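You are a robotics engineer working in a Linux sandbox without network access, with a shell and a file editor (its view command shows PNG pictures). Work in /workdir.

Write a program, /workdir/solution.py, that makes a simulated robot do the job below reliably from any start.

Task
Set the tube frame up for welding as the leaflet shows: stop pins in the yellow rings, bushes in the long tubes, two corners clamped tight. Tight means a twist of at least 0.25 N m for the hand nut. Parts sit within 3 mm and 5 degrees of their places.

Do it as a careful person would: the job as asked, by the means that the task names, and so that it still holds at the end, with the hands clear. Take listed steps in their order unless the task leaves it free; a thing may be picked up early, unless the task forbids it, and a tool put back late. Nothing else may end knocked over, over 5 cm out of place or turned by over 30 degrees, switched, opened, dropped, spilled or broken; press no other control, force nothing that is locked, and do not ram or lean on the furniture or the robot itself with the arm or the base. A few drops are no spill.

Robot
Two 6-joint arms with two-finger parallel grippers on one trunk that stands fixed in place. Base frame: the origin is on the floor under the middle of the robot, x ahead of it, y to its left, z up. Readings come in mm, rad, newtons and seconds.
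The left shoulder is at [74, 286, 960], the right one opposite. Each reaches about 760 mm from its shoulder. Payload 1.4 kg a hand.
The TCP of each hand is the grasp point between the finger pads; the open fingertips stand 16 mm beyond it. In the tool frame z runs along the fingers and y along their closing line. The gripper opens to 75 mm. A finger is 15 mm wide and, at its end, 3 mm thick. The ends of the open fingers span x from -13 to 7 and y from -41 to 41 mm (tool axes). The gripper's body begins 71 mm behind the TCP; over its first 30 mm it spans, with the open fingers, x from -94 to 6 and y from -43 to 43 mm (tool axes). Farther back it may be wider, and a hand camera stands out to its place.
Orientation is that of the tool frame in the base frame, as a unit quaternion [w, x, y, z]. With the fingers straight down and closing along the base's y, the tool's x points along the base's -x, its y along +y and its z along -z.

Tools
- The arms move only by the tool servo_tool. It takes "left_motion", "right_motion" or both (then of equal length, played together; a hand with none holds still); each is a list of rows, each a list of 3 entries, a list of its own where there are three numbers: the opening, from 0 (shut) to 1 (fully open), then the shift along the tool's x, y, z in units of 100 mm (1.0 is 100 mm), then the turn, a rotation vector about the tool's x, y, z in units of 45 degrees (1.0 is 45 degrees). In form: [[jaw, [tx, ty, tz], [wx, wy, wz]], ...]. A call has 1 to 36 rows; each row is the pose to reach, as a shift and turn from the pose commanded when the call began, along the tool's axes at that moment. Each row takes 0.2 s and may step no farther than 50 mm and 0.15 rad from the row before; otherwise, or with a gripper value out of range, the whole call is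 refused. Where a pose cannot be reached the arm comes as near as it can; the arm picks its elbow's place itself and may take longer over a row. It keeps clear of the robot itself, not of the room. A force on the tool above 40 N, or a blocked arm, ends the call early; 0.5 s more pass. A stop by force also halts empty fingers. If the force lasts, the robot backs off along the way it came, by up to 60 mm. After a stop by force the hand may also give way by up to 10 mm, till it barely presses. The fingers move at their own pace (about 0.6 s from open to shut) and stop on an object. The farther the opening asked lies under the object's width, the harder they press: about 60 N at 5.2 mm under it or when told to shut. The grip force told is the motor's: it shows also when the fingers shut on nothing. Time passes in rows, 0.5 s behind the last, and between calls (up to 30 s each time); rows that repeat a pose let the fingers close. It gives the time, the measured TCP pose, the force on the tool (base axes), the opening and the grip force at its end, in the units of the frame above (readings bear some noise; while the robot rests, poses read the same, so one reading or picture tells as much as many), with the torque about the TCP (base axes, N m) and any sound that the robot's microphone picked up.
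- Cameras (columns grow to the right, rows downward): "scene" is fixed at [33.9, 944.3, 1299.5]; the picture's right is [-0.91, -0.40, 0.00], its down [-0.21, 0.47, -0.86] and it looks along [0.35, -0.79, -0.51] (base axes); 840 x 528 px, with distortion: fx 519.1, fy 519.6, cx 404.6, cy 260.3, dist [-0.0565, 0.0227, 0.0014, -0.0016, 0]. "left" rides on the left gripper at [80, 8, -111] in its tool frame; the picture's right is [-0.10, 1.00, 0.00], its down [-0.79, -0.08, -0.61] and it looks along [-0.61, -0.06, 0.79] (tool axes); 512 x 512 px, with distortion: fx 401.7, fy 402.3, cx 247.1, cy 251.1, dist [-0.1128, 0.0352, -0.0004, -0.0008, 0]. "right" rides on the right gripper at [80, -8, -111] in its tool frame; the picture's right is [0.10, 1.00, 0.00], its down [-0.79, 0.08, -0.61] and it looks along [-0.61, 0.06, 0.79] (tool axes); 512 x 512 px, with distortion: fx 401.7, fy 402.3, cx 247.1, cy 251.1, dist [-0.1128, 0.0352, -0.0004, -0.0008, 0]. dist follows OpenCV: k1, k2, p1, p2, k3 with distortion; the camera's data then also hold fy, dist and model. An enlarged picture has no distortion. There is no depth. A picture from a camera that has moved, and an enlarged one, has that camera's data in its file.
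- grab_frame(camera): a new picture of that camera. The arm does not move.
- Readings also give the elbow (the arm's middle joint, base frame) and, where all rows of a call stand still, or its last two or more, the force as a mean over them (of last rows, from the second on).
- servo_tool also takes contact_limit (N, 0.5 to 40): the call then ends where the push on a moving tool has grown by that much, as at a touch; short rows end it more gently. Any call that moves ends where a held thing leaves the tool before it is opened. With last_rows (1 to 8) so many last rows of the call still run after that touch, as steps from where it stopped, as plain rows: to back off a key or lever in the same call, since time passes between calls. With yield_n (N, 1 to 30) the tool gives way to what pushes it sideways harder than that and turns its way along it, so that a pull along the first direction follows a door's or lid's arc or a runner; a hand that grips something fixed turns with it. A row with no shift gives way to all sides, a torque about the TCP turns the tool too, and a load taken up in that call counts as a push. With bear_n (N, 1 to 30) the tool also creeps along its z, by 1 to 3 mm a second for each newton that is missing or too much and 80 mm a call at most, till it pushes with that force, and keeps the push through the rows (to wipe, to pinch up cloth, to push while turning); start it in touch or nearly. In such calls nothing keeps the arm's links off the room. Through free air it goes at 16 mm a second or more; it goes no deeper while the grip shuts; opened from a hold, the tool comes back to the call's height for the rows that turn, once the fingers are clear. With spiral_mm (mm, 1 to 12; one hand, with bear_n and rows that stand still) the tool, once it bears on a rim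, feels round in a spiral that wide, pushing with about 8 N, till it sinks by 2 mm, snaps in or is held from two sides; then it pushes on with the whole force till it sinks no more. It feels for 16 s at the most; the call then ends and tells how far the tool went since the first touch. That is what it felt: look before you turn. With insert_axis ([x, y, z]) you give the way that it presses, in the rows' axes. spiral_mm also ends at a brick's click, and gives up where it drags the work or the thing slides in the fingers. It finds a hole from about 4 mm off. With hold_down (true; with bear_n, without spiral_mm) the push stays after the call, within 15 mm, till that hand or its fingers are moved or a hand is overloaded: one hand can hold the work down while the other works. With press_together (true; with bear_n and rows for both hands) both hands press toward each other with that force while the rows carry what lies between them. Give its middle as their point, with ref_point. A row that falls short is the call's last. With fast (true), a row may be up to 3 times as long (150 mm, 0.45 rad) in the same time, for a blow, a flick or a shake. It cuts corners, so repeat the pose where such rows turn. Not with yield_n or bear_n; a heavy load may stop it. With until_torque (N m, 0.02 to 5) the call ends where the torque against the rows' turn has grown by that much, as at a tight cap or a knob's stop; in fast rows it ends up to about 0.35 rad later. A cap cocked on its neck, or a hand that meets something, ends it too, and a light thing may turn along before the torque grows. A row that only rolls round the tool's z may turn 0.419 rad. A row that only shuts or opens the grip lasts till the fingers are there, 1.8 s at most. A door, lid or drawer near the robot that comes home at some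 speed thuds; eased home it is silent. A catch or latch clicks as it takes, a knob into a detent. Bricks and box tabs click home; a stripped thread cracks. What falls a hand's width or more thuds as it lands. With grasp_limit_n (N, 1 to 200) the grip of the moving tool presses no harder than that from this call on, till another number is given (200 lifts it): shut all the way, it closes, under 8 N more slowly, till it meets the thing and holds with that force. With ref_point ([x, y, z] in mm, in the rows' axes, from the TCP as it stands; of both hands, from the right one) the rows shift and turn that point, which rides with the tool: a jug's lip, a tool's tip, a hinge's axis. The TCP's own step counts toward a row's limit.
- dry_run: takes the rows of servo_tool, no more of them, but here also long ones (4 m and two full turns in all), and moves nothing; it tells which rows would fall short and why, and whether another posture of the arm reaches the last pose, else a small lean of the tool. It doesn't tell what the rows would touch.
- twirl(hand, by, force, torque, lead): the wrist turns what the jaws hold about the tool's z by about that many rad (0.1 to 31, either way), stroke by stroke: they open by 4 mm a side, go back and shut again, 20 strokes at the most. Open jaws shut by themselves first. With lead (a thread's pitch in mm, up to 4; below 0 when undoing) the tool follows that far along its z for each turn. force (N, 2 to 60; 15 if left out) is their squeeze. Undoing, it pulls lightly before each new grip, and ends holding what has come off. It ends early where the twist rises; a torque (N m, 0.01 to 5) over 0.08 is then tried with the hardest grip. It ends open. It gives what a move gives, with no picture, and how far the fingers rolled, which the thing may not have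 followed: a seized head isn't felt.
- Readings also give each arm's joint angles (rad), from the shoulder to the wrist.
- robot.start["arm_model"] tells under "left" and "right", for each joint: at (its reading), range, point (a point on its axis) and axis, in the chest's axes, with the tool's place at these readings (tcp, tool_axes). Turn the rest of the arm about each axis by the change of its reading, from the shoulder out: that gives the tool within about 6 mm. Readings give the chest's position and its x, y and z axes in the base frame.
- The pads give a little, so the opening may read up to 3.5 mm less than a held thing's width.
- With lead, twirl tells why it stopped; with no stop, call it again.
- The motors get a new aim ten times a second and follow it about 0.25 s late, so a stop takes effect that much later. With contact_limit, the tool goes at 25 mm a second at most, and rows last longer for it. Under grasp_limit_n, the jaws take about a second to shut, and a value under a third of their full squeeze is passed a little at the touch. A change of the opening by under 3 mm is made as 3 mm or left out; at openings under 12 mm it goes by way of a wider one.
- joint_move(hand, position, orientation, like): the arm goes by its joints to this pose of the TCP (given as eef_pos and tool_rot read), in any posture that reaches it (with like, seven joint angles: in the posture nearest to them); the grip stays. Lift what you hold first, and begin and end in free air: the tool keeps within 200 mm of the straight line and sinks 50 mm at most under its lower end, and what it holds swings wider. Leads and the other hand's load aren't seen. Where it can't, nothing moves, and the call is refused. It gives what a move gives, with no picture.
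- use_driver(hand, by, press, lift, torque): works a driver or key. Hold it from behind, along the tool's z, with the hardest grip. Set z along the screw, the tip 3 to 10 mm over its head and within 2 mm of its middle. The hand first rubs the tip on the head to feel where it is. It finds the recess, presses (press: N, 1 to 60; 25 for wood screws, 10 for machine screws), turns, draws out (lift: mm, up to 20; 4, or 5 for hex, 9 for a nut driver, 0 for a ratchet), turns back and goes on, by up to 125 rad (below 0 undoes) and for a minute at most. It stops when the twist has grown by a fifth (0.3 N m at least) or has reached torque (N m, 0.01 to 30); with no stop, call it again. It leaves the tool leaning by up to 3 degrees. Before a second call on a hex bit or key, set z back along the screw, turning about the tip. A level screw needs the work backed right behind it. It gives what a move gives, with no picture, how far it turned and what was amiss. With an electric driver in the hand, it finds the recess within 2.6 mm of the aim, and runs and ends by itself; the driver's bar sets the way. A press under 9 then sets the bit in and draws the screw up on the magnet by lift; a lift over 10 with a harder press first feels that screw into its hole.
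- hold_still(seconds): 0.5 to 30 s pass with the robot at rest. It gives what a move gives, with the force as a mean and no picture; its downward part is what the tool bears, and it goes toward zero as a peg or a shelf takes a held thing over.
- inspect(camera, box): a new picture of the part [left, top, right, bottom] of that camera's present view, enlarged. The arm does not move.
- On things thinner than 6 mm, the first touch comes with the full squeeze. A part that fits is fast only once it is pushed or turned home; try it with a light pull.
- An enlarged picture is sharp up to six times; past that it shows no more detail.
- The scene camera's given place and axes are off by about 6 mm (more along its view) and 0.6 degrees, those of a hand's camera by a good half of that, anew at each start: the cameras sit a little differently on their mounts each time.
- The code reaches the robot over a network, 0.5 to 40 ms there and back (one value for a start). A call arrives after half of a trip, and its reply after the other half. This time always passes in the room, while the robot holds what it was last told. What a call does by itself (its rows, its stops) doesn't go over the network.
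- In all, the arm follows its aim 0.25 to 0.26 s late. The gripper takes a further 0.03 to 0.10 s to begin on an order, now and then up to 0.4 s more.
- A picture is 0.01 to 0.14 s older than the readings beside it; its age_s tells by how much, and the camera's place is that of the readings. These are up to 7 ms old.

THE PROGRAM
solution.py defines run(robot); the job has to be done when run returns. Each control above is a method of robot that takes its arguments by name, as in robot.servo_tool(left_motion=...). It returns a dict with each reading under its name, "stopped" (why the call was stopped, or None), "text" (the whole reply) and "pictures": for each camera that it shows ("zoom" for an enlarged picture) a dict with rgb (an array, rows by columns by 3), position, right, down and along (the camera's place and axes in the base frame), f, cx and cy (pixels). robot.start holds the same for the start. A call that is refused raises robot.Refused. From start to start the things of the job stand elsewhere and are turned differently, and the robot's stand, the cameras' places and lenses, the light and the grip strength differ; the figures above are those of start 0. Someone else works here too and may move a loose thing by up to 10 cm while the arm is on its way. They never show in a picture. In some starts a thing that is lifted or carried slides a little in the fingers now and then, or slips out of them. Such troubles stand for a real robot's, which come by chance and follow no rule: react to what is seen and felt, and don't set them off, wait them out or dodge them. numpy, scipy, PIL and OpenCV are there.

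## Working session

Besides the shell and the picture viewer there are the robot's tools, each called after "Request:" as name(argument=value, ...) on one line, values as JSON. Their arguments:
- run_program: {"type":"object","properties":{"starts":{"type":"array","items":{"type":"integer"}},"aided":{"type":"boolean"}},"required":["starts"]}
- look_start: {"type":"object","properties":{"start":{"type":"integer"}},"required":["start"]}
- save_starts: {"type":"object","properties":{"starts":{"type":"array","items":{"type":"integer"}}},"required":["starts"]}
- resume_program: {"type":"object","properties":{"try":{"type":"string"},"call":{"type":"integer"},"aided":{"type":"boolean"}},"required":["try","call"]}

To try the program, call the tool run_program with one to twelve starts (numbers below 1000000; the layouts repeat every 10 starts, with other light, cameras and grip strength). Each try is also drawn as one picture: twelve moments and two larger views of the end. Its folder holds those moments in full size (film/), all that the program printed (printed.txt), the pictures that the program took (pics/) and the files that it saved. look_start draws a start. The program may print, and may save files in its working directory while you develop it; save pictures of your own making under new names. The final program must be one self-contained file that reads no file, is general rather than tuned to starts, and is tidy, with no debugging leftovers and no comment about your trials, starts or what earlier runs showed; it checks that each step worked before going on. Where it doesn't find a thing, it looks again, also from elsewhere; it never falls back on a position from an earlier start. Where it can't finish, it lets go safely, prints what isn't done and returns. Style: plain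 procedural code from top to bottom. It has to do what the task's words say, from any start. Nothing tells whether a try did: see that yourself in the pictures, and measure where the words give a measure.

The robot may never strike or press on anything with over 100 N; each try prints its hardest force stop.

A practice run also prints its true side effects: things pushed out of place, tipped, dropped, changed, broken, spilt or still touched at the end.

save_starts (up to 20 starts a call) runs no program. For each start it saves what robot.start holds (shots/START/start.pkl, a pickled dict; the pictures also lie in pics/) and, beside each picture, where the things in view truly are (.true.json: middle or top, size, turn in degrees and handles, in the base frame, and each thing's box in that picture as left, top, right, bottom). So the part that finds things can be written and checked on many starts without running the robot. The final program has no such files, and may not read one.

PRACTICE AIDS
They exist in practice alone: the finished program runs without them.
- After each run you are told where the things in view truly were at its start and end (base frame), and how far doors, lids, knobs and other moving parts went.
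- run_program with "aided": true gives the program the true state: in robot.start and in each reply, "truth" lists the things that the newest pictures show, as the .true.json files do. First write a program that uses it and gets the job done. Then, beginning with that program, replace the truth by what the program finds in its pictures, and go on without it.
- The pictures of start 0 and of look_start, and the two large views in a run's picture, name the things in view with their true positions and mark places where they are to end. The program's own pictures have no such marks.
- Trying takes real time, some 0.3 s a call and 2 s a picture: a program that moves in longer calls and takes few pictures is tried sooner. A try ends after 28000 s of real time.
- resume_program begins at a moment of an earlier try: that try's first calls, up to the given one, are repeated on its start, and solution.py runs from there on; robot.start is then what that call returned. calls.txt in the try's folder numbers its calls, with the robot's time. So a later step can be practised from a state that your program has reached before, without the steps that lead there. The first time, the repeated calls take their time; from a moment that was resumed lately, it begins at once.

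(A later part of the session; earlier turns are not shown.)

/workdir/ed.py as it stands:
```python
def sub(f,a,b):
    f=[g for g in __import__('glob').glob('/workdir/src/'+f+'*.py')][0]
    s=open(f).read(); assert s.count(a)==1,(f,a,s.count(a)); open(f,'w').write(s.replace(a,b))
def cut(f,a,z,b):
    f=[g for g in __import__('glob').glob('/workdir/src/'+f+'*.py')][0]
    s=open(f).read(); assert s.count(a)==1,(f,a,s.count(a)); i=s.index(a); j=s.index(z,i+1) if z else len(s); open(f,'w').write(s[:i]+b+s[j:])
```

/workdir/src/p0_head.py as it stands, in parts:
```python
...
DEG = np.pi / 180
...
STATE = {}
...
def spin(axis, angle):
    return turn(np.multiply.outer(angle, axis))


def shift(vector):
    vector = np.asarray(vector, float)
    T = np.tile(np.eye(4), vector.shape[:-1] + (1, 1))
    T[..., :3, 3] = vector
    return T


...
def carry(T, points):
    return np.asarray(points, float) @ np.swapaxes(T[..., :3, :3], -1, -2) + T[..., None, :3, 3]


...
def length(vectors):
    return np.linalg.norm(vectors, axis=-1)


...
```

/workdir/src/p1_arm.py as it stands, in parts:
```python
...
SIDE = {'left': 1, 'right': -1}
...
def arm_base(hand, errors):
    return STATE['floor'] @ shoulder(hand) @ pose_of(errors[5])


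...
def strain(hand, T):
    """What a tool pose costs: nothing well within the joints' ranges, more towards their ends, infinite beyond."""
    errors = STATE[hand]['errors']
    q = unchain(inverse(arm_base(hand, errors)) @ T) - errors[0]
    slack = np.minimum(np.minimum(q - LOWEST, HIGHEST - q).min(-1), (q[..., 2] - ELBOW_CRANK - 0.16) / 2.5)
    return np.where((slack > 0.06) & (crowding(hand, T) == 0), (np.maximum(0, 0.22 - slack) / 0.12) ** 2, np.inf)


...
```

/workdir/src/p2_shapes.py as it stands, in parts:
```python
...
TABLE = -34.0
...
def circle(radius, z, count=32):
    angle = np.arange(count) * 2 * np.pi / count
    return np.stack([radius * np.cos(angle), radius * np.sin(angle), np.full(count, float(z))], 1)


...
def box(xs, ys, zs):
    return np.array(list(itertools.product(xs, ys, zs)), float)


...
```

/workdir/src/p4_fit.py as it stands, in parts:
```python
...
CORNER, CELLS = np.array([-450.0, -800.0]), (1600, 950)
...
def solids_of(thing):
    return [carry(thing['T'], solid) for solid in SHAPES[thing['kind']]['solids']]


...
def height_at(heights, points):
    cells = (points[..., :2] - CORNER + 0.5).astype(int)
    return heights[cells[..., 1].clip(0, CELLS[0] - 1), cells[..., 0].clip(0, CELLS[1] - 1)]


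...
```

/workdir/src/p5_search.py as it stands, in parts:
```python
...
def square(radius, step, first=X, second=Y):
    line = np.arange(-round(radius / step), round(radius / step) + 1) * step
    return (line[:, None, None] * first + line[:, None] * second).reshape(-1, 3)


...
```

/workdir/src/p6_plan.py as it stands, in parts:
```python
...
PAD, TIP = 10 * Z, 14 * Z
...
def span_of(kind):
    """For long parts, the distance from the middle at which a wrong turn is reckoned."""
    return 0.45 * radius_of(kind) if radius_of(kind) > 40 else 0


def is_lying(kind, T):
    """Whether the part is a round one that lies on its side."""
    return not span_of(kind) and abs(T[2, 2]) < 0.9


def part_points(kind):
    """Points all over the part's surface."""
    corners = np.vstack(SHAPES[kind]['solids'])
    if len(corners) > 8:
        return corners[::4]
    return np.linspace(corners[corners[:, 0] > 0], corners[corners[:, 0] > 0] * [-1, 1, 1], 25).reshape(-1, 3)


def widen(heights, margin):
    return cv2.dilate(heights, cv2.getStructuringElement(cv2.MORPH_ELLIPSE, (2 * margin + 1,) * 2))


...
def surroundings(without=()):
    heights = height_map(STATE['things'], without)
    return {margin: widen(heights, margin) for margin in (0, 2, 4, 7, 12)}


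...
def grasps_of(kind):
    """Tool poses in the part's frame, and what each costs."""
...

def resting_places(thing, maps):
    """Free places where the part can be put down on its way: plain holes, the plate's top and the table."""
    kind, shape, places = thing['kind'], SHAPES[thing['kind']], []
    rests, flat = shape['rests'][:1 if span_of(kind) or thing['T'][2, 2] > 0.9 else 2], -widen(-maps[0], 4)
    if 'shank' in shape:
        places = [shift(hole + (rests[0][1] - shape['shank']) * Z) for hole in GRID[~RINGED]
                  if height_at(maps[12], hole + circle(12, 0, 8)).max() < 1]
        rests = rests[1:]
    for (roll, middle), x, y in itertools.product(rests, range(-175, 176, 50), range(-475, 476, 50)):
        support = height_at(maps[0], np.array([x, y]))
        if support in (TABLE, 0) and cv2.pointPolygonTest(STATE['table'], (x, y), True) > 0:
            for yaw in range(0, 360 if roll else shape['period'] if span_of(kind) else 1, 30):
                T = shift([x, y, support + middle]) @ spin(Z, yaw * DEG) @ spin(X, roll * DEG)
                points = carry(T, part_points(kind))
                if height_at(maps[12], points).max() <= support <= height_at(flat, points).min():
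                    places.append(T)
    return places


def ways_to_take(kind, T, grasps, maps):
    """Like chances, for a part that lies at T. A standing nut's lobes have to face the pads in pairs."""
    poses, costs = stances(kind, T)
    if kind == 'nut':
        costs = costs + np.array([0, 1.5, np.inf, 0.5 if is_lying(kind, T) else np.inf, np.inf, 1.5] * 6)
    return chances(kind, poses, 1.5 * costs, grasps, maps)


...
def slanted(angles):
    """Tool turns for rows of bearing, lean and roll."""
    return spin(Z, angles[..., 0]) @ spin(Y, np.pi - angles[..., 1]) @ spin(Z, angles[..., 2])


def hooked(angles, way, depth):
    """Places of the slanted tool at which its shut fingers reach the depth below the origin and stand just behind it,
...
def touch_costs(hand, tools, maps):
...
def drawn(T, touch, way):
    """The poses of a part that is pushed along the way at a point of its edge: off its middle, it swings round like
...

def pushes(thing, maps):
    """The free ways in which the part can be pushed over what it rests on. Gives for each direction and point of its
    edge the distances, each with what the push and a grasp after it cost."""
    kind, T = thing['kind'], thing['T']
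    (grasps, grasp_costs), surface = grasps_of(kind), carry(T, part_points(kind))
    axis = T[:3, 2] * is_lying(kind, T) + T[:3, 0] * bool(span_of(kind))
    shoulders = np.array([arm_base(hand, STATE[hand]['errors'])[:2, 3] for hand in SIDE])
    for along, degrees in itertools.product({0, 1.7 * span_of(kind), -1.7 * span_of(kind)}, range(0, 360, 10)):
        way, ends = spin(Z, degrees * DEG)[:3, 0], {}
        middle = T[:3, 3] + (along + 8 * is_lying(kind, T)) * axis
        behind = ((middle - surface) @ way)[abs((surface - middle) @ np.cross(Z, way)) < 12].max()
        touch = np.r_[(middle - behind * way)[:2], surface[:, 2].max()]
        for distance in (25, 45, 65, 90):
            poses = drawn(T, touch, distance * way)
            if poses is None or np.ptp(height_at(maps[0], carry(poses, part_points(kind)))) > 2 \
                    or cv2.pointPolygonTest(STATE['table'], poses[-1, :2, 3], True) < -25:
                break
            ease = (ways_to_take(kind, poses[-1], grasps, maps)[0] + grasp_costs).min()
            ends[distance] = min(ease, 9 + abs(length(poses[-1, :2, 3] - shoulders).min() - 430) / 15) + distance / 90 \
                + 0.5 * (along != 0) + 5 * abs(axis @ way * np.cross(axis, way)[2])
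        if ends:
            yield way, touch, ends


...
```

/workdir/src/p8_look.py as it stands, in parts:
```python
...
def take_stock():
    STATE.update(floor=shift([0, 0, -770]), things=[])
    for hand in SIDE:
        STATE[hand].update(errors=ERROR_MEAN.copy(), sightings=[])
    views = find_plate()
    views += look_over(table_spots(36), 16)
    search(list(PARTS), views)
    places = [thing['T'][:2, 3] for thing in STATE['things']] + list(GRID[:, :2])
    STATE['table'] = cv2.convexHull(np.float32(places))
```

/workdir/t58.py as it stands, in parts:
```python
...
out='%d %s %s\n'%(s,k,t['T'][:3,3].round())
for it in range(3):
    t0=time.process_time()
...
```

View /tmp/m.png

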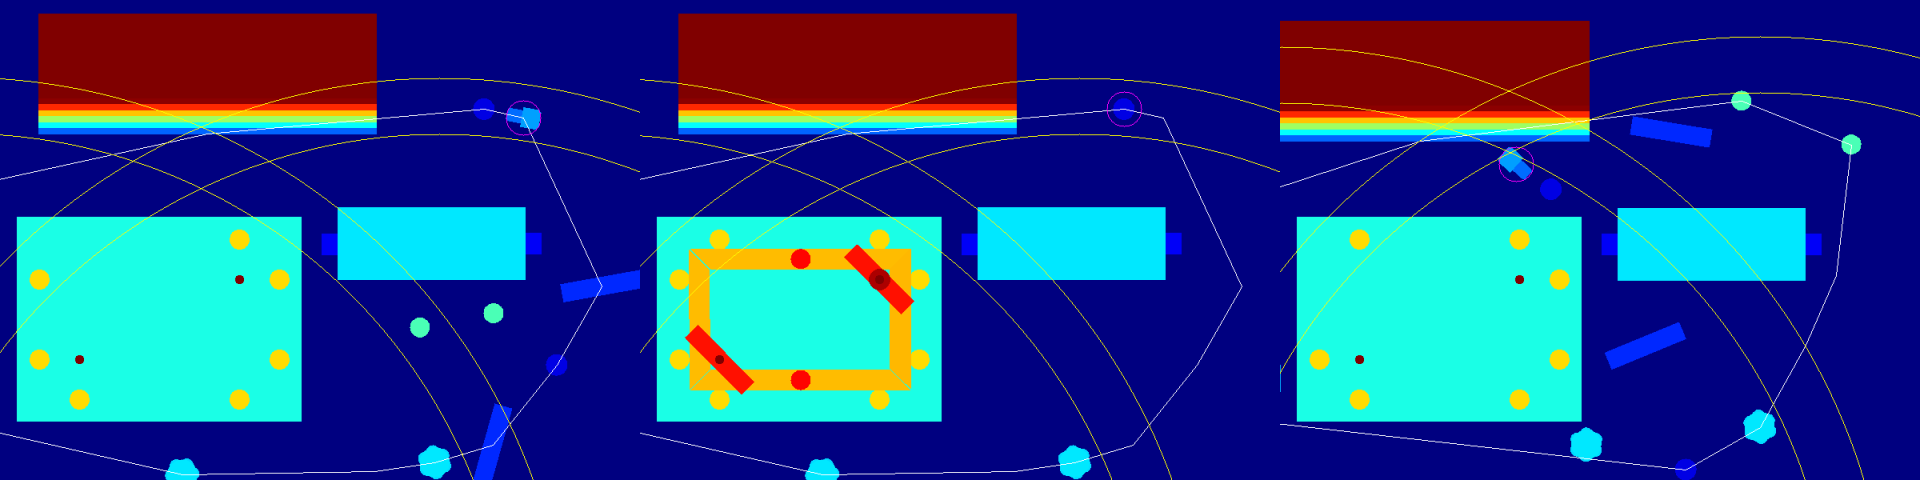

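```bash
cd /workdir && for s in 40 41 42 43 45 46 47 48 49; do echo == $s; grep -E "DRAG|  touch|  drawn" runs/020_start$s/log.txt | sed 's/np.float64//' | tr -s ' ' | cut -c1-170 | head -24; done
```

```text
== 40
== 41
[271 519s 03:34] DRAG pin [ 16.49 -329.2 -22. ] [-0.94 -0.35 -0. ] right 1.6 0.0 0 [-103.37 -37.62 0. ] [0. 0.]
[275 528s 03:45] touch [ 1.91 0.41 0.53 0.5 -0.49 -0.18] [-0.2 1.01 0.12 -0.17 0.28 -0.39]
[276 534s 03:52] drawn [-0.58 -1.71 -0.41] [-0.75 0.14 1.18 -1.09 1.42 -1.06]
[284 546s 04:09] DRAGGED [ -86.09 -362.14 -22. -69.73 -0.94 -0.35 0. ] [ -86.87 -366.83 -22. -69.47 -0.94 -0.35 -0. ]
== 42
[840 1166s 19:32] DRAG pin [ 252.92 -454.71 -22. ] [-0.19 -0.98 -0. ] right 22.47 inf 0 [-131.56 -47.88 0. ] [60. 60.]
[845 1179s 19:45] touch [ 0.41 1.14 -0.56 -0.32 -0.37 -0.05] [ 0.08 1.03 -0.5 0.16 -0.36 -0.21]
[847 1192s 19:57] drawn [13.64 -5.99 23.87] [-0.8 0.2 1.41 2.77 0.68 0.47]
[856 1208s 20:17] DRAGGED [ 255.97 -456.81 -22. -9.34 -0.16 -0.99 0. ] [ 121.37 -502.59 -22. -11.03 -0.19 -0.98 -0. ]
[856 1208s 20:18] DRAG pin [ 255.97 -456.81 -22. ] [-0.16 -0.99 0. ] right 23.28 inf 0 [-131.56 -47.88 0. ] [60. 60.]
[862 1221s 20:30] touch [ 0.99 0.06 -1.23 0.25 0.06 -0.19] [ 0.02 1.5 -1.48 0.22 0.02 -0.31]
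[864 1234s 20:43] drawn [13.32 -7.29 24.88] [-0.78 0.2 1.04 3.28 0.8 0.2 ]
[872 1250s 21:02] DRAGGED [ 246.2 -454.9 -22. -7.3 -0.13 -0.99 -0. ] [ 124.41 -504.69 -22. -9.34 -0.16 -0.99 0. ]
[872 1250s 21:03] DRAG pin [ 246.2 -454.9 -22. ] [-0.13 -0.99 -0. ] right 23.02 inf 0 [ -4.34 -24.62 0. ] [60. 60.]
[876 1259s 21:11] touch [ 0.76 -0.43 -1.14 0.56 0.11 -0.15] [-0.17 1.31 -0.74 0. -0.38 -0.47]
[877 1264s 21:16] drawn [-1.3 -5.73 7.42] [-1.35 2.59 0.74 7.8 1.2 0.42]
[886 1282s 21:41] DRAGGED [ 235.57 -467.22 -22. -10.14 -0.18 -0.98 0. ] [ 241.86 -479.52 -22. -7.3 -0.13 -0.99 -0. ]
[886 1282s 21:42] DRAG pin [ 235.57 -467.22 -22. ] [-0.18 -0.98 0. ] right 22.94 inf 0 [-131.56 -47.88 0. ] [55. 55.]
[891 1295s 21:54] touch [ 0.17 1.14 0.13 -0.06 -0.99 0.05] [-0.13 1.4 -0.67 -0.31 -0.02 -0.58]
[893 1308s 22:09] drawn [ 6.27 -2.41 7.43] [-0.69 1.34 1.1 4.67 0.46 -1.32]
[902 1323s 22:28] DRAGGED [ 91.83 -507.44 -22. -29.58 -0.49 -0.87 -0. ] [ 104.01 -515.1 -22. -10.14 -0.18 -0.98 0. ]
[1276 1922s 36:24] DRAG washer [ 263.12 -405.39 -29.5 ] [-0. -0. 1.] right 4.97 1.14 0 [-83.71 14.76 0. ] [55. 29.5]
[1282 1933s 36:35] touch [ 0.66 0.65 -0.48 -0.56 -0.89 -0.17] [-0.14 1.35 -0.79 0.57 -0.13 -0.28]
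[1284 1943s 36:48] drawn [ 0.91 -0.15 6.84] [-0.21 0.65 -0.22 5.38 -0.44 -0.28]
[1293 1960s 37:06] DRAGGED [ 258.88 -407.59 -29.5 -0. -0. 0. 1. ] [ 179.41 -390.63 -29.5 0. -0. -0. 1. ]
[1293 1960s 37:08] DRAG washer [ 258.88 -407.59 -29.5 ] [-0. 0. 1.] right 5.04 1.44 0 [-65. 0. 0.] [60. 40.5]
[1298 1970s 37:17] touch [ 0.6 -1.09 -2.36 0.11 -0.07 -0.33] [-0.15 1.49 -1.58 0.44 -0.29 -0.1 ]
[1299 1977s 37:25] drawn [ 1.84 -0.73 3.41] [-0.41 0.99 0.6 4.65 -0.49 -0.72]
[1308 1993s 37:44] DRAGGED [ 196.22 -406.95 -29.5 -0. -0. -0. 1. ] [ 193.88 -407.59 -29.5 -0. -0. 0. 1. ]
== 43
[797 1155s 19:30] DRAG pin [194.39 -95.19 -22. ] [0.67 0.75 0. ] right 9.93 4.9 0 [-24.62 4.34 0. ] [50. 50.]
[803 1183s 19:51] touch [ 0.54 -0.81 -1.55 0.07 -0.12 0.28] [-0.22 0.62 0.79 -0.86 -0.36 0.02]
[804 1189s 19:57] drawn [ 8.73 10.27 22.77] [ 0.87 -0.08 2.1 3.22 -0.82 0.76]
[841 1301s 22:28] DRAGGED [-100. 100. 1.5 0. 0. 0. 1. ] [169.77 -90.85 -22. 138.31 0.67 0.75 0. ]
== 45
[1082 1478s 25:33] DRAG bush [ 62.05 -201.26 -23. ] [0.21 0.96 0.19] right 13.02 inf 0 [-45. 0. 0.] [0. 0.]
[1088 1491s 25:44] touch [-1.23 1.57 1.09 -0.1 -0.27 0.15] [-0.11 0.79 0.51 -0.43 0.07 -0.07]
[1089 1496s 25:49] drawn [17.42 4.33 13.75] [ 0.23 -1.21 0.54 -0.3 0.55 0.26]
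[1098 1512s 26:06] DRAGGED [ 44.33 -201.17 -23. 179.39 0.01 0.98 0.19] [ 17.05 -201.26 -23. 167.82 0.21 0.96 0.19]
[1098 1512s 26:08] DRAG bush [ 44.33 -201.17 -23. ] [0.01 0.98 0.19] right 2.86 0.0 0 [-28.93 -34.47 0. ] [0. 0.]
[1103 1524s 26:18] touch [ 0.34 0.7 0.34 0.01 -0.42 -0.1 ] [-0.21 0.79 0.36 -0.37 -0.28 0.24]
[1104 1529s 26:22] drawn [13.01 9.28 14.39] [-0.27 -1.17 0.21 -0.08 0.3 -0.57]
[1112 1546s 26:40] DRAGGED [ 36.07 -203.96 -23. -175.13 -0.08 0.98 0.19] [ 15.41 -235.64 -23. 179.39 0.01 0.98 0.19]
== 46
[274 486s 00:50] DRAG pin [ 218.39 -357.97 -22. ] [-0.62 0.79 -0. ] right 6.97 1.45 0 [ -47.88 -131.56 0. ] [40. 40.]
[279 499s 01:05] touch [-0.07 -0.45 -1.14 -0.14 -0.36 0.1 ] [ 0.06 1.14 -0.07 -0.57 0.52 0.29]
[281 508s 01:17] drawn [-0.22 -3.51 2.77] [-0.96 0.91 1.51 3.59 1.29 0.34]
[291 531s 01:48] DRAGGED [ 165.25 -486.13 -22. -145.39 -0.57 0.82 -0. ] [ 170.5 -489.53 -22. -141.89 -0.62 0.79 -0. ]
[547 930s 11:40] DRAG bar [ 181.94 -180.75 -27. ] [-0. 0. 1.] right 5.04 2.89 -39.16 [-44.32 7.81 0. ] [45. 45.]
[552 944s 11:54] touch [ 1.09 1.27 1.21 0.39 -0.66 -0.21] [-0.05 1.36 -0.18 -0.09 0.69 0.31]
[553 951s 12:03] drawn [-2.93 1.82 -0.28] [ 0.65 1.72 2.35 6.77 -0.8 -0.19]
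[565 979s 12:38] DRAGGED [ 168.7 -186.2 -27. 67.55 -0. -0. 1. ] [ 162.32 -177.71 -27. 60.31 0. 0. 1. ]
== 47
[505 839s 10:17] DRAG bar [ 334.63 -338.78 -27. ] [0. 0. 1.] right 4.71 1.44 39.16 [-85. 0. 0.] [50. 50.]
[511 852s 10:32] touch [ 1.42 0.62 -0.44 -0.54 -0.4 -0.3 ] [ 0.01 1.26 -0.34 0.5 -0.12 -0.19]
[513 863s 10:43] drawn [ 5.02 -6.71 15.29] [-0.65 0.85 2.39 5.55 1.13 -0.97]
[521 876s 11:03] DRAGGED [ 334.39 -339.68 -27. 77.88 -0. -0. 1. ] [ 287.99 -324.54 -27. 141.86 -0. 0. 1. ]
[521 876s 11:06] DRAG bar [ 334.39 -339.68 -27. ] [-0. -0. 1.] right 4.95 1.52 39.16 [-85. 0. 0.] [50. 50.]
[526 888s 11:17] touch [ 0.4 0.62 -0.61 -0.14 -0.11 -0. ] [-0.02 1.07 -0.14 -0.76 -0.03 -0.33]
[528 898s 11:28] drawn [ 6.26 -5.84 15.32] [-0.49 0.91 1.92 6.14 1.46 -0.57]
[536 912s 11:44] DRAGGED [ 334.77 -337.98 -27. 77.73 0. 0. 1. ] [ 288.16 -325.91 -27. 141.23 0. -0. 1. ]
[536 912s 11:46] DRAG bar [ 334.77 -337.98 -27. ] [0. 0. 1.] right 5.34 1.51 39.16 [-85. 0. 0.] [50. 50.]
[544 926s 12:01] touch [ 2.76 0.92 4.08 -0.45 -0.78 -0.53] [ 0.02 1.43 -0.66 -0.02 -0.09 -0.12]
[546 937s 12:13] drawn [ 6.59 -5.73 15.49] [-0.58 0.86 1.89 5.73 1.12 -0.77]
[554 949s 12:30] DRAGGED [ 333.7 -339.31 -27. 77.18 0. -0. 1. ] [ 288.59 -324.28 -27. 141.14 -0. 0. 1. ]
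[554 949s 12:34] DRAG bar [ 333.7 -339.31 -27. ] [ 0. -0. 1.] right 5.8 0.81 39.16 [-137.87 24.31 0. ] [50. 50.]
[559 959s 12:44] touch [ 2.96 -0.13 1.01 0.06 -0.66 -0.25] [-0.05 1.08 -0.39 0.1 -0.33 -0.26]
[561 973s 12:59] drawn [ 7.64 -4.8 14.71] [-0.26 0.65 1.64 5.82 0.78 -0.67]
[569 987s 13:19] DRAGGED [ 335.03 -340.11 -27. 76.11 0. -0. 1. ] [ 239.99 -293.41 -27. 154.92 0. 0. 1. ]
[569 987s 13:21] DRAG bar [ 335.03 -340.11 -27. ] [ 0. -0. 1.] right 6.96 1.52 39.16 [-131.56 47.88 0. ] [50. 50.]
[575 1000s 13:34] touch [ 2.1 1.5 1.9 -0.57 -0.36 -0.37] [-0.03 1.05 -0.05 0.03 -0.07 -0.14]
[585 1022s 14:02] DRAG bar [ 336.06 -339.15 -27. ] [0. 0. 1.] right 6.73 1.26 39.16 [-85. 0. 0.] [50. 50.]
[589 1031s 14:11] touch [-0.14 -0.46 -1.46 0.51 -0.31 -0.04] [-0.07 0.99 -0.18 -0.59 -0.26 -0.3 ]
[591 1042s 14:21] drawn [ 8.08 -7.87 15.79] [-0.61 0.91 1.8 6.07 1.3 -1.03]
[600 1058s 14:41] DRAGGED [ 336.64 -340. -27. 73.96 0. -0. 1. ] [ 291.18 -327.26 -27. 138.8 -0. 0. 1. ]
[600 1058s 14:43] DRAG bar [ 336.64 -340. -27. ] [ 0. -0. 1.] right 5.24 1.3 39.16 [-85. 0. 0.] [55. 29.5]
[610 1076s 15:07] DRAG bar [ 336.75 -338.98 -27. ] [0. 0. 1.] right 5.73 0.81 39.16 [-137.87 24.31 0. ] [50. 50.]
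== 48
[918 1408s 23:47] DRAG washer [ 302.92 -296.84 -29.5 ] [-0. 0. 1.] right 4.64 0.77 0 [-108.33 -19.1 0. ] [60. 27.]
[923 1418s 23:56] touch [-0.28 -1.15 -2.24 0.1 -0.07 0.1 ] [ 0.05 1. -0.7 -0.13 0.21 0.16]
[925 1429s 24:11] drawn [ 5.37 -0. 1.42] [ 0.29 1.19 -0.17 2.79 0.4 0.48]
[933 1443s 24:29] DRAGGED [ 192.99 -314.06 -29.5 -0. -0. -0. 1. ] [ 194.59 -315.94 -29.5 0. -0. 0. 1. ]
== 49
[374 709s 07:28] DRAG pin [-105.66 -284.82 -22. ] [-0.83 -0.55 -0. ] right 1.14 0.3 0 [38.97 22.5 0. ] [0. 0.]
[382 726s 07:45] touch [ 0.3 0.28 0.34 0.58 0.31 -0.03] [-0.04 1.17 -0.04 -0.5 0.07 0.05]
[383 730s 07:50] drawn [4.28 2.15 0.23] [ 0.3 1.68 -0.46 -2.99 -1.43 0.18]
[404 773s 09:02] DRAGGED [ -71.73 -265.07 -22. -56.62 -0.84 -0.55 -0. ] [ -66.69 -262.32 -22. -56.31 -0.83 -0.55 -0. ]
[793 1396s 23:30] DRAG nut [ 248.71 -228.61 -19. ] [0. 0. 1.] right 5.06 1.32 0 [-61.08 -22.23 0. ] [60. 60.]
[798 1406s 23:40] touch [ 1.13 0.1 -1.13 0.55 0.45 0.11] [-0.17 0.92 -0.09 -0.7 -0.45 0.03]
[800 1415s 23:52] drawn [ 7.6 -2.26 17.31] [-0.34 0.04 1.72 2.93 -0.08 0.41]
[808 1430s 24:12] DRAGGED [ 221.86 -238.4 -19. 7.04 -0. -0. 1. ] [ 187.63 -250.84 -19. 11.7 0. 0. 1. ]
[808 1430s 24:14] DRAG nut [ 221.86 -238.4 -19. ] [-0. -0. 1.] right 3.54 1.22 0 [-44.32 7.81 0. ] [50. 50.]
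[813 1439s 24:24] touch [ 0.85 -5.04 5.87 1.31 -0.34 -0. ] [-0.09 1.07 0.35 0.15 -0.36 0.14]
[814 1445s 24:31] drawn [12.25 6.2 23.31] [ 0.45 -0.49 1.38 2.02 -0.21 0.72]
[824 1466s 24:54] DRAGGED [ 225.42 -234.49 -19. 57.01 -0. -0. 1. ] [ 177.54 -230.59 -19. 7.04 -0. -0. 1. ]
[824 1466s 24:56] DRAG nut [ 225.42 -234.49 -19. ] [-0. -0. 1.] right 4.25 1.38 0 [-29.07 -79.87 0. ] [50. 50.]
[829 1480s 25:10] touch [ 3.54 2.92 3.45 -0.65 -0.61 0.24] [-0.08 0.52 1. -0.99 0.17 0.24]
[830 1487s 25:18] drawn [19.62 3.95 32.21] [-0.36 -0.83 0.75 0.94 0.55 -0.17]
[838 1499s 25:34] DRAGGED [ 211.8 -244.14 -19. 36.14 -0. 0. 1. ] [ 196.35 -314.36 -19. 57.01 -0. -0. 1. ]
[838 1499s 25:35] DRAG nut [ 211.8 -244.14 -19. ] [-0. 0. 1.] right 4.84 1.46 0 [-49.79 41.78 0. ] [50. 50.]
[842 1508s 25:45] touch [ 4.12 -2.82 5.59 1.29 -0.59 -0.27] [0.04 1.23 0.36 0.75 0.09 0.17]
[843 1514s 25:51] drawn [21.78 0.73 32.26] [ 0.09 -0.82 0.55 0.96 -0.29 0.33]
[870 1575s 26:58] DRAGGED [ 197.28 -268.41 -19. 47.08 -0. 0. 1. ] [ 162. -202.36 -19. 36.14 -0. 0. 1. ]
```

```bash
cd /workdir && python3 - <<'E'
from ed import *
cut('p6','def pushes(thing, maps):',None,'''def ease_of(kind, poses, maps):
    """What it costs to grasp the part after a push through these poses; None if it cannot be pushed there."""
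    if np.ptp(height_at(maps[0], carry(poses, part_points(kind)))) < 2 \\
            and cv2.pointPolygonTest(STATE['table'], poses[-1, :2, 3], True) > -25:
        grasps, grasp_costs = grasps_of(kind)
        return (ways_to_take(kind, poses[-1], grasps, maps)[0] + grasp_costs).min()


def outlook(thing, maps):
    """A map of what it costs to push the part on, round all that is in the way, to where it can be grasped."""
    T, costs = thing['T'], np.full(CELLS, 60, np.float32)
    for pose in shift(square(280, 40)) @ T:
        ease = ease_of(thing['kind'], pose[None], maps)
        if ease is not None and ease < 10:
            cv2.circle(costs, (pose[:2, 3] - CORNER).astype(int).tolist(), 5, float(ease), -1)
    free = (maps[12] == height_at(maps[0], T[:3, 3])) & (maps[0] == maps[12])
    for _ in range(100):
        costs = np.where(free, np.minimum(costs, 0.25 - widen(-costs, 5)), 60).astype(np.float32)
    return costs


def pushes(thing, maps):
    """The free ways in which the part can be pushed over what it rests on. Gives for each direction and point of its
    edge the distances, each with what the push and a grasp after it cost."""
    kind, T, later = thing['kind'], thing['T'], outlook(thing, maps)
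    surface, axis = carry(T, part_points(kind)), T[:3, 2] * is_lying(kind, T) + T[:3, 0] * bool(span_of(kind))
    for along, degrees in itertools.product({0, 1.7 * span_of(kind), -1.7 * span_of(kind)}, range(0, 360, 10)):
        way, ends = spin(Z, degrees * DEG)[:3, 0], {}
        middle = T[:3, 3] + (along + 8 * is_lying(kind, T)) * axis
        behind = ((middle - surface) @ way)[abs((surface - middle) @ np.cross(Z, way)) < 12].max()
        touch = np.r_[(middle - behind * way)[:2], surface[:, 2].max()]
        for distance in (25, 45, 65, 90, 120):
            poses = drawn(T, touch, distance * way)
            ease = None if poses is None else ease_of(kind, poses, maps)
            if ease is None:
                break
            ends[distance] = min(ease, 5 + height_at(later, poses[-1, :3, 3])) + distance / 90 + 0.5 * (along != 0) \\
                + 5 * abs(axis @ way * np.cross(axis, way)[2])
        if ends:
            yield way, touch, ends


def plan_drag(thing):
    """How to hook the shut fingers behind a part that cannot be grasped, or into a washer's hole, and draw it to a
    better place; or None. The hand may come more upright on the way."""
    kind, T, maps, whole, plans = thing['kind'], thing['T'], surroundings([thing]), surroundings(), []
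    every = box(range(0, 360, 10), range(0, 76, 5), range(-120, 121, 15)) * DEG
    deepest = min(np.ptp(np.vstack(solids_of(thing))[:, 2]), 24 if is_lying(kind, T) else 14)
    shares, options = np.linspace(0, 1, 4)[:, None, None], list(pushes(thing, maps))
    for hand in SIDE:
        angles = every[np.isfinite(strain(hand, shift(T[:3, 3] + 30 * Z) @ slanted(every)))]
        depths = {deepest, min(deepest, 8), 2.5 if kind == 'washer' else deepest} if len(angles) else []
        for (way, touch, ends), depth in itertools.product(options, depths):
            places, breadth = hooked(angles, way, depth)
            tools = shift(touch + places + 21 * way * (depth < 3)) @ slanted(angles)
            costs = angles[:, 1] ** 2 + np.exp(-breadth / 3) + (deepest - depth) / 8 + (depth < 3) \\
                + touch_costs(hand, tools, maps if depth < 3 else whole) + strain(hand, shift(35 * Z) @ tools)
            some = np.repeat(np.argsort(costs)[:min(40, np.isfinite(costs).sum())], 2)
            rising = np.resize([0, 0.3 * DEG], len(some))
            for distance in ends if len(some) else []:
                tips = carry(tools[some], [TIP])[:, 0] + shares * (distance + 7) * way
                strokes = shift(tips) @ slanted(angles[some] - shares * np.outer(rising * distance, Y)) @ shift(-TIP)
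                totals = costs[some] + touch_costs(hand, shift(2 * Z) @ strokes[1:], maps).mean(0) + 0.5 * (rising > 0)
                cost = totals.min() + ends[distance] + STATE['dice'].uniform(0, STATE['setbacks'] / 2)
                plans.append(dict(thing=thing, cost=cost, hand=hand, stroke=strokes[:, totals.argmin()],
                                  way=distance * way))
                plans[-1].update(ease=ends[distance], depth=depth, touch=touch, angles=angles[some[totals.argmin()]] / DEG)  # DBG
    return min((plan for plan in plans if plan['cost'] < np.inf), key=lambda plan: plan['cost'], default=None)
''')
E
sed -i 's/for it in range(3)/for it in range(4)/' t58.py
time (seq 0 10 | OMP_NUM_THREADS=1 xargs -P 2 -n1 python3 t58.py 2>&1 | cut -c1-200)
```

```text
41 pin [  16. -329.  -22.]
   move None (0s)
   drag right cost 2.7 ease 0.6 depth 8 way [-9. 23.] touch [ -3. -14.  12.] angles [290.   0. -90.] endlean 0 (5s)
   move right 3.1 take 1.9 [50/0>-39/0 gaps [8, 8]] (0s)
42 pin [ 253. -455.  -22.]
   move None (0s)
   drag right cost 20.8 ease 17.4 depth 8 way [ -4. -25.] touch [ 3. 20. 12.] angles [  0.  65. -75.] endlean 65 (2s)
   move None (0s)
   drag right cost 18.9 ease 17.1 depth 24 way [ 9. 23.] touch [ -6. -21.  12.] angles [340.  60.  75.] endlean 60 (2s)
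   move None (0s)
   drag right cost 21.0 ease 17.4 depth 8 way [ -4. -25.] touch [ 3. 20. 12.] angles [  0.  65. -90.] endlean 65 (2s)
   move None (0s)
   drag right cost 19.9 ease 17.6 depth 24 way [ 9. 23.] touch [ -6. -21.  12.] angles [350.  60.  90.] endlean 60 (2s)
42 washer [ 263. -405.  -30.]
   move None (0s)
   drag right cost 5.9 ease 2.1 depth 2 way [-89.  16.] touch [13. -2.  4.] angles [  0.  55. -90.] endlean 28 (3s)
   move right 2.4 take 1.1 [41/0>41/0 gaps [8, 8]] (0s)
43 pin [194. -95. -22.]
   move None (0s)
   drag left cost 19.1 ease 17.1 depth 24 way [  4. -25.] touch [ 3. 21. 12.] angles [300.  50.  45.] endlean 50 (3s)
   move None (0s)
   drag right cost 8.5 ease 5.0 depth 8 way [-16. -89.] touch [ 8. 21. 12.] angles [ 40.  50. -60.] endlean 50 (2s)
   move right 8.0 take 1.8 [40/0>40/0 gaps [8, 8]] (3s)
45 bush [  62. -201.  -23.]
   move None (0s)
   drag right cost 10.7 ease 10.5 depth 24 way [-45.   0.] touch [15.  8. 15.] angles [ 0. 15.  0.] endlean 15 (2s)
   move None (0s)
   drag right cost 4.1 ease 4.0 depth 24 way [-44.  -8.] touch [16. 10. 15.] angles [ 30.   0. 105.] endlean 0 (6s)
   move right 7.6 take 2.1 [42/9>41/0 gaps [5, 8]] (2s)
46 pin [ 218. -358.  -22.]
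   move None (0s)
   drag right cost 8.6 ease 7.5 depth 24 way [ -41. -113.] touch [ 0. 20. 12.] angles [ 20.  40. -90.] endlean 40 (3s)
   move right 8.6 take 3.9 [40/0>-49/0 gaps [3, 8]] (2s)
46 bar [ 182. -181.  -27.]
   move None (0s)
   drag right cost 6.3 ease 5.3 depth 14 way [-45.   0.] touch [ 18. -39.   7.] angles [ 0. 40. 90.] endlean 27 (5s)
   move right 4.6 take 3.6 [38/-6>38/0 gaps [5, 8]] (1s)
48 washer [ 303. -297.  -30.]
   move None (0s)
   drag right cost 5.5 ease 2.0 depth 2 way [-89. -16.] touch [13.  2.  4.] angles [ 20.  60. -90.] endlean 33 (3s)
   move right 2.3 take 1.0 [38/0>38/0 gaps [8, 8]] (0s)
47 bar [ 335. -339.  -27.]
   move None (0s)
   drag right cost 10.7 ease 8.9 depth 8 way [-61.  22.] touch [  4. -43.   7.] angles [340.  55. -90.] endlean 55 (4s)
   move right 8.7 take 6.9 [42/-12>41/0 gaps [3, 5]] (1s)
   drag right cost 6.2 ease 5.5 depth 14 way [25. -4.] touch [ 4. 25.  7.] angles [  0.  45. 105.] endlean 45 (2s)
   move right 4.4 take 2.2 [46/0>47/0 gaps [5, 5]] (1s)
49 nut [ 249. -229.  -19.]
   move None (0s)
   drag right cost 6.1 ease 2.3 depth 8 way [-58. -69.] touch [13. 15. 15.] angles [350.  65.  75.] endlean 38 (3s)
   move right 4.9 take 1.4 [46/0>47/0 gaps [8, 8]] (1s)
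49 pin [-106. -285.  -22.]
   move None (0s)
   drag right cost 1.1 ease 1.1 depth 24 way [39. 22.] touch [-18. -11.  12.] angles [240.   0. 120.] endlean 0 (7s)
   move right 5.5 take 0.3 [0/0>0/0 gaps [8, 8]] (3s)
real	0m39.287s
user	1m11.810s
sys	0m2.384s
```

```bash
cd /workdir && grep -n "STATE\['table'\]" src/*.py && python3 - <<'E'
from ed import *
sub('p6',"""        if support in (TABLE, 0) and cv2.pointPolygonTest(STATE['table'], (x, y), True) > 0:""","""        if support in (TABLE, 0) and on_table([x, y], 0):""")
sub('p6',"""    if np.ptp(height_at(maps[0], carry(poses, part_points(kind)))) < 2 \\
            and cv2.pointPolygonTest(STATE['table'], poses[-1, :2, 3], True) > -25:""","""    if np.ptp(height_at(maps[0], carry(poses, part_points(kind)))) < 2 and on_table(poses[-1, :2, 3], 20):""")
sub('p6',"def resting_places(thing, maps):",'''def on_table(place, margin):
    """Whether the place lies within the margin of the rectangle that the things of the job took up."""
    return (STATE['table'][0] - margin < place).all() and (place < STATE['table'][1] + margin).all()


def resting_places(thing, maps):''')
sub('p8',"STATE['table'] = cv2.convexHull(np.float32(places))","STATE['table'] = np.min(places, 0), np.max(places, 0)")
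cut('p6',"def outlook(thing, maps):","def pushes(",'''def outlook(thing, maps):
    """A map of what it costs to push the part on, round all that is in the way, to where it can be grasped."""
    T, costs = thing['T'], np.full(CELLS, 99, np.float32)
    for pose in shift(square(280, 40)) @ T:
        ease = ease_of(thing['kind'], pose[None], maps)
        if ease is not None and ease < 10:
            cv2.circle(costs, (pose[:2, 3] - CORNER).astype(int).tolist(), 5, float(ease), -1)
    cells = np.dstack(np.meshgrid(np.arange(CELLS[1]), np.arange(CELLS[0]))) + CORNER
    far = np.min([length(cells - arm_base(hand, STATE[hand]['errors'])[:2, 3]) for hand in SIDE], 0)
    free = (maps[12] == height_at(maps[0], T[:3, 3])) & (maps[0] == maps[12])
    for _ in range(100):
        costs = np.where(free, np.minimum(costs, 0.4 - widen(-costs, 5)), 99).astype(np.float32)
    return costs + (far - 660).clip(0) / 10


''')
E
cat >> lib.py <<'E'
_getstate=getstate
def getstate(n,s,call=None):
    c=_getstate(n,s,call)
    if 'table' in STATE and not isinstance(STATE['table'],tuple): STATE['table']=STATE['table'][:,0].min(0),STATE['table'][:,0].max(0)
    return c
E
time (seq 0 10 | OMP_NUM_THREADS=1 xargs -P 2 -n1 python3 t58.py 2>&1 | cut -c1-200)
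```

```text
src/p6_plan.py:139:        if support in (TABLE, 0) and cv2.pointPolygonTest(STATE['table'], (x, y), True) > 0:
src/p6_plan.py:237:            and cv2.pointPolygonTest(STATE['table'], poses[-1, :2, 3], True) > -25:
src/p8_look.py:171:    STATE['table'] = cv2.convexHull(np.float32(places))
41 pin [  16. -329.  -22.]
   move None (0s)
   drag right cost 2.7 ease 0.6 depth 8 way [-9. 23.] touch [ -3. -14.  12.] angles [290.   0. -90.] endlean 0 (6s)
   move right 3.1 take 1.9 [50/0>-39/0 gaps [8, 8]] (0s)
42 washer [ 263. -405.  -30.]
   move None (0s)
   drag right cost 5.9 ease 2.1 depth 2 way [-89.  16.] touch [13. -2.  4.] angles [  0.  55. -90.] endlean 28 (3s)
   move right 2.4 take 1.1 [41/0>41/0 gaps [8, 8]] (0s)
42 pin [ 253. -455.  -22.]
   move None (0s)
   drag right cost 24.9 ease 18.9 depth 8 way [-113.  -41.] touch [13. -3. 12.] angles [330.  65.  75.] endlean 29 (2s)
   move None (0s)
   drag right cost 4.7 ease 4.2 depth 24 way [-64. -11.] touch [13. -5. 12.] angles [340.  40.  75.] endlean 40 (4s)
   move right 7.1 take 1.8 [-9/-9>0/0 gaps [5, 8]] (4s)
43 pin [194. -95. -22.]
   move None (0s)
   drag left cost 23.8 ease 21.8 depth 24 way [  4. -25.] touch [ 3. 21. 12.] angles [300.  50.  45.] endlean 50 (3s)
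   move None (0s)
   drag right cost 8.5 ease 5.0 depth 8 way [-16. -89.] touch [ 8. 21. 12.] angles [ 40.  50. -60.] endlean 50 (2s)
   move right 8.0 take 1.8 [40/0>40/0 gaps [8, 8]] (5s)
45 bush [  62. -201.  -23.]
   move None (0s)
   drag right cost 11.9 ease 11.7 depth 24 way [-45.   0.] touch [15.  8. 15.] angles [ 0. 15.  0.] endlean 15 (2s)
   move None (0s)
   drag right cost 4.1 ease 4.0 depth 24 way [-44.  -8.] touch [16. 10. 15.] angles [ 30.   0. 105.] endlean 0 (6s)
   move right 7.6 take 2.1 [42/9>41/0 gaps [5, 8]] (5s)
46 pin [ 218. -358.  -22.]
   move None (0s)
   drag right cost 8.6 ease 7.5 depth 24 way [ -41. -113.] touch [ 0. 20. 12.] angles [ 20.  40. -90.] endlean 40 (4s)
   move right 8.6 take 3.9 [40/0>-49/0 gaps [3, 8]] (5s)
46 bar [ 182. -181.  -27.]
   move None (0s)
   drag right cost 6.3 ease 5.3 depth 14 way [-45.   0.] touch [ 18. -39.   7.] angles [ 0. 40. 90.] endlean 27 (5s)
   move right 4.6 take 3.6 [38/-6>38/0 gaps [5, 8]] (2s)
48 washer [ 303. -297.  -30.]
   move None (0s)
   drag right cost 5.5 ease 2.0 depth 2 way [-89. -16.] touch [13.  2.  4.] angles [ 20.  60. -90.] endlean 33 (3s)
   move right 2.3 take 1.0 [38/0>38/0 gaps [8, 8]] (0s)
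47 bar [ 335. -339.  -27.]
   move None (0s)
   drag right cost 10.7 ease 8.9 depth 8 way [-61.  22.] touch [  4. -43.   7.] angles [340.  55. -90.] endlean 55 (4s)
   move right 8.7 take 6.9 [42/-12>41/0 gaps [3, 5]] (2s)
   drag right cost 6.2 ease 5.5 depth 14 way [25. -4.] touch [ 4. 25.  7.] angles [  0.  45. 105.] endlean 45 (3s)
   move right 4.4 take 2.2 [46/0>47/0 gaps [5, 5]] (2s)
49 nut [ 249. -229.  -19.]
   move None (0s)
   drag right cost 6.1 ease 2.3 depth 8 way [-58. -69.] touch [13. 15. 15.] angles [350.  65.  75.] endlean 38 (3s)
   move right 4.9 take 1.4 [46/0>47/0 gaps [8, 8]] (1s)
49 pin [-106. -285.  -22.]
   move None (0s)
   drag right cost 1.1 ease 1.1 depth 24 way [39. 22.] touch [-18. -11.  12.] angles [240.   0. 120.] endlean 0 (8s)
   move right 5.5 take 0.3 [0/0>0/0 gaps [8, 8]] (4s)
real	0m49.680s
user	1m32.789s
sys	0m2.503s
```

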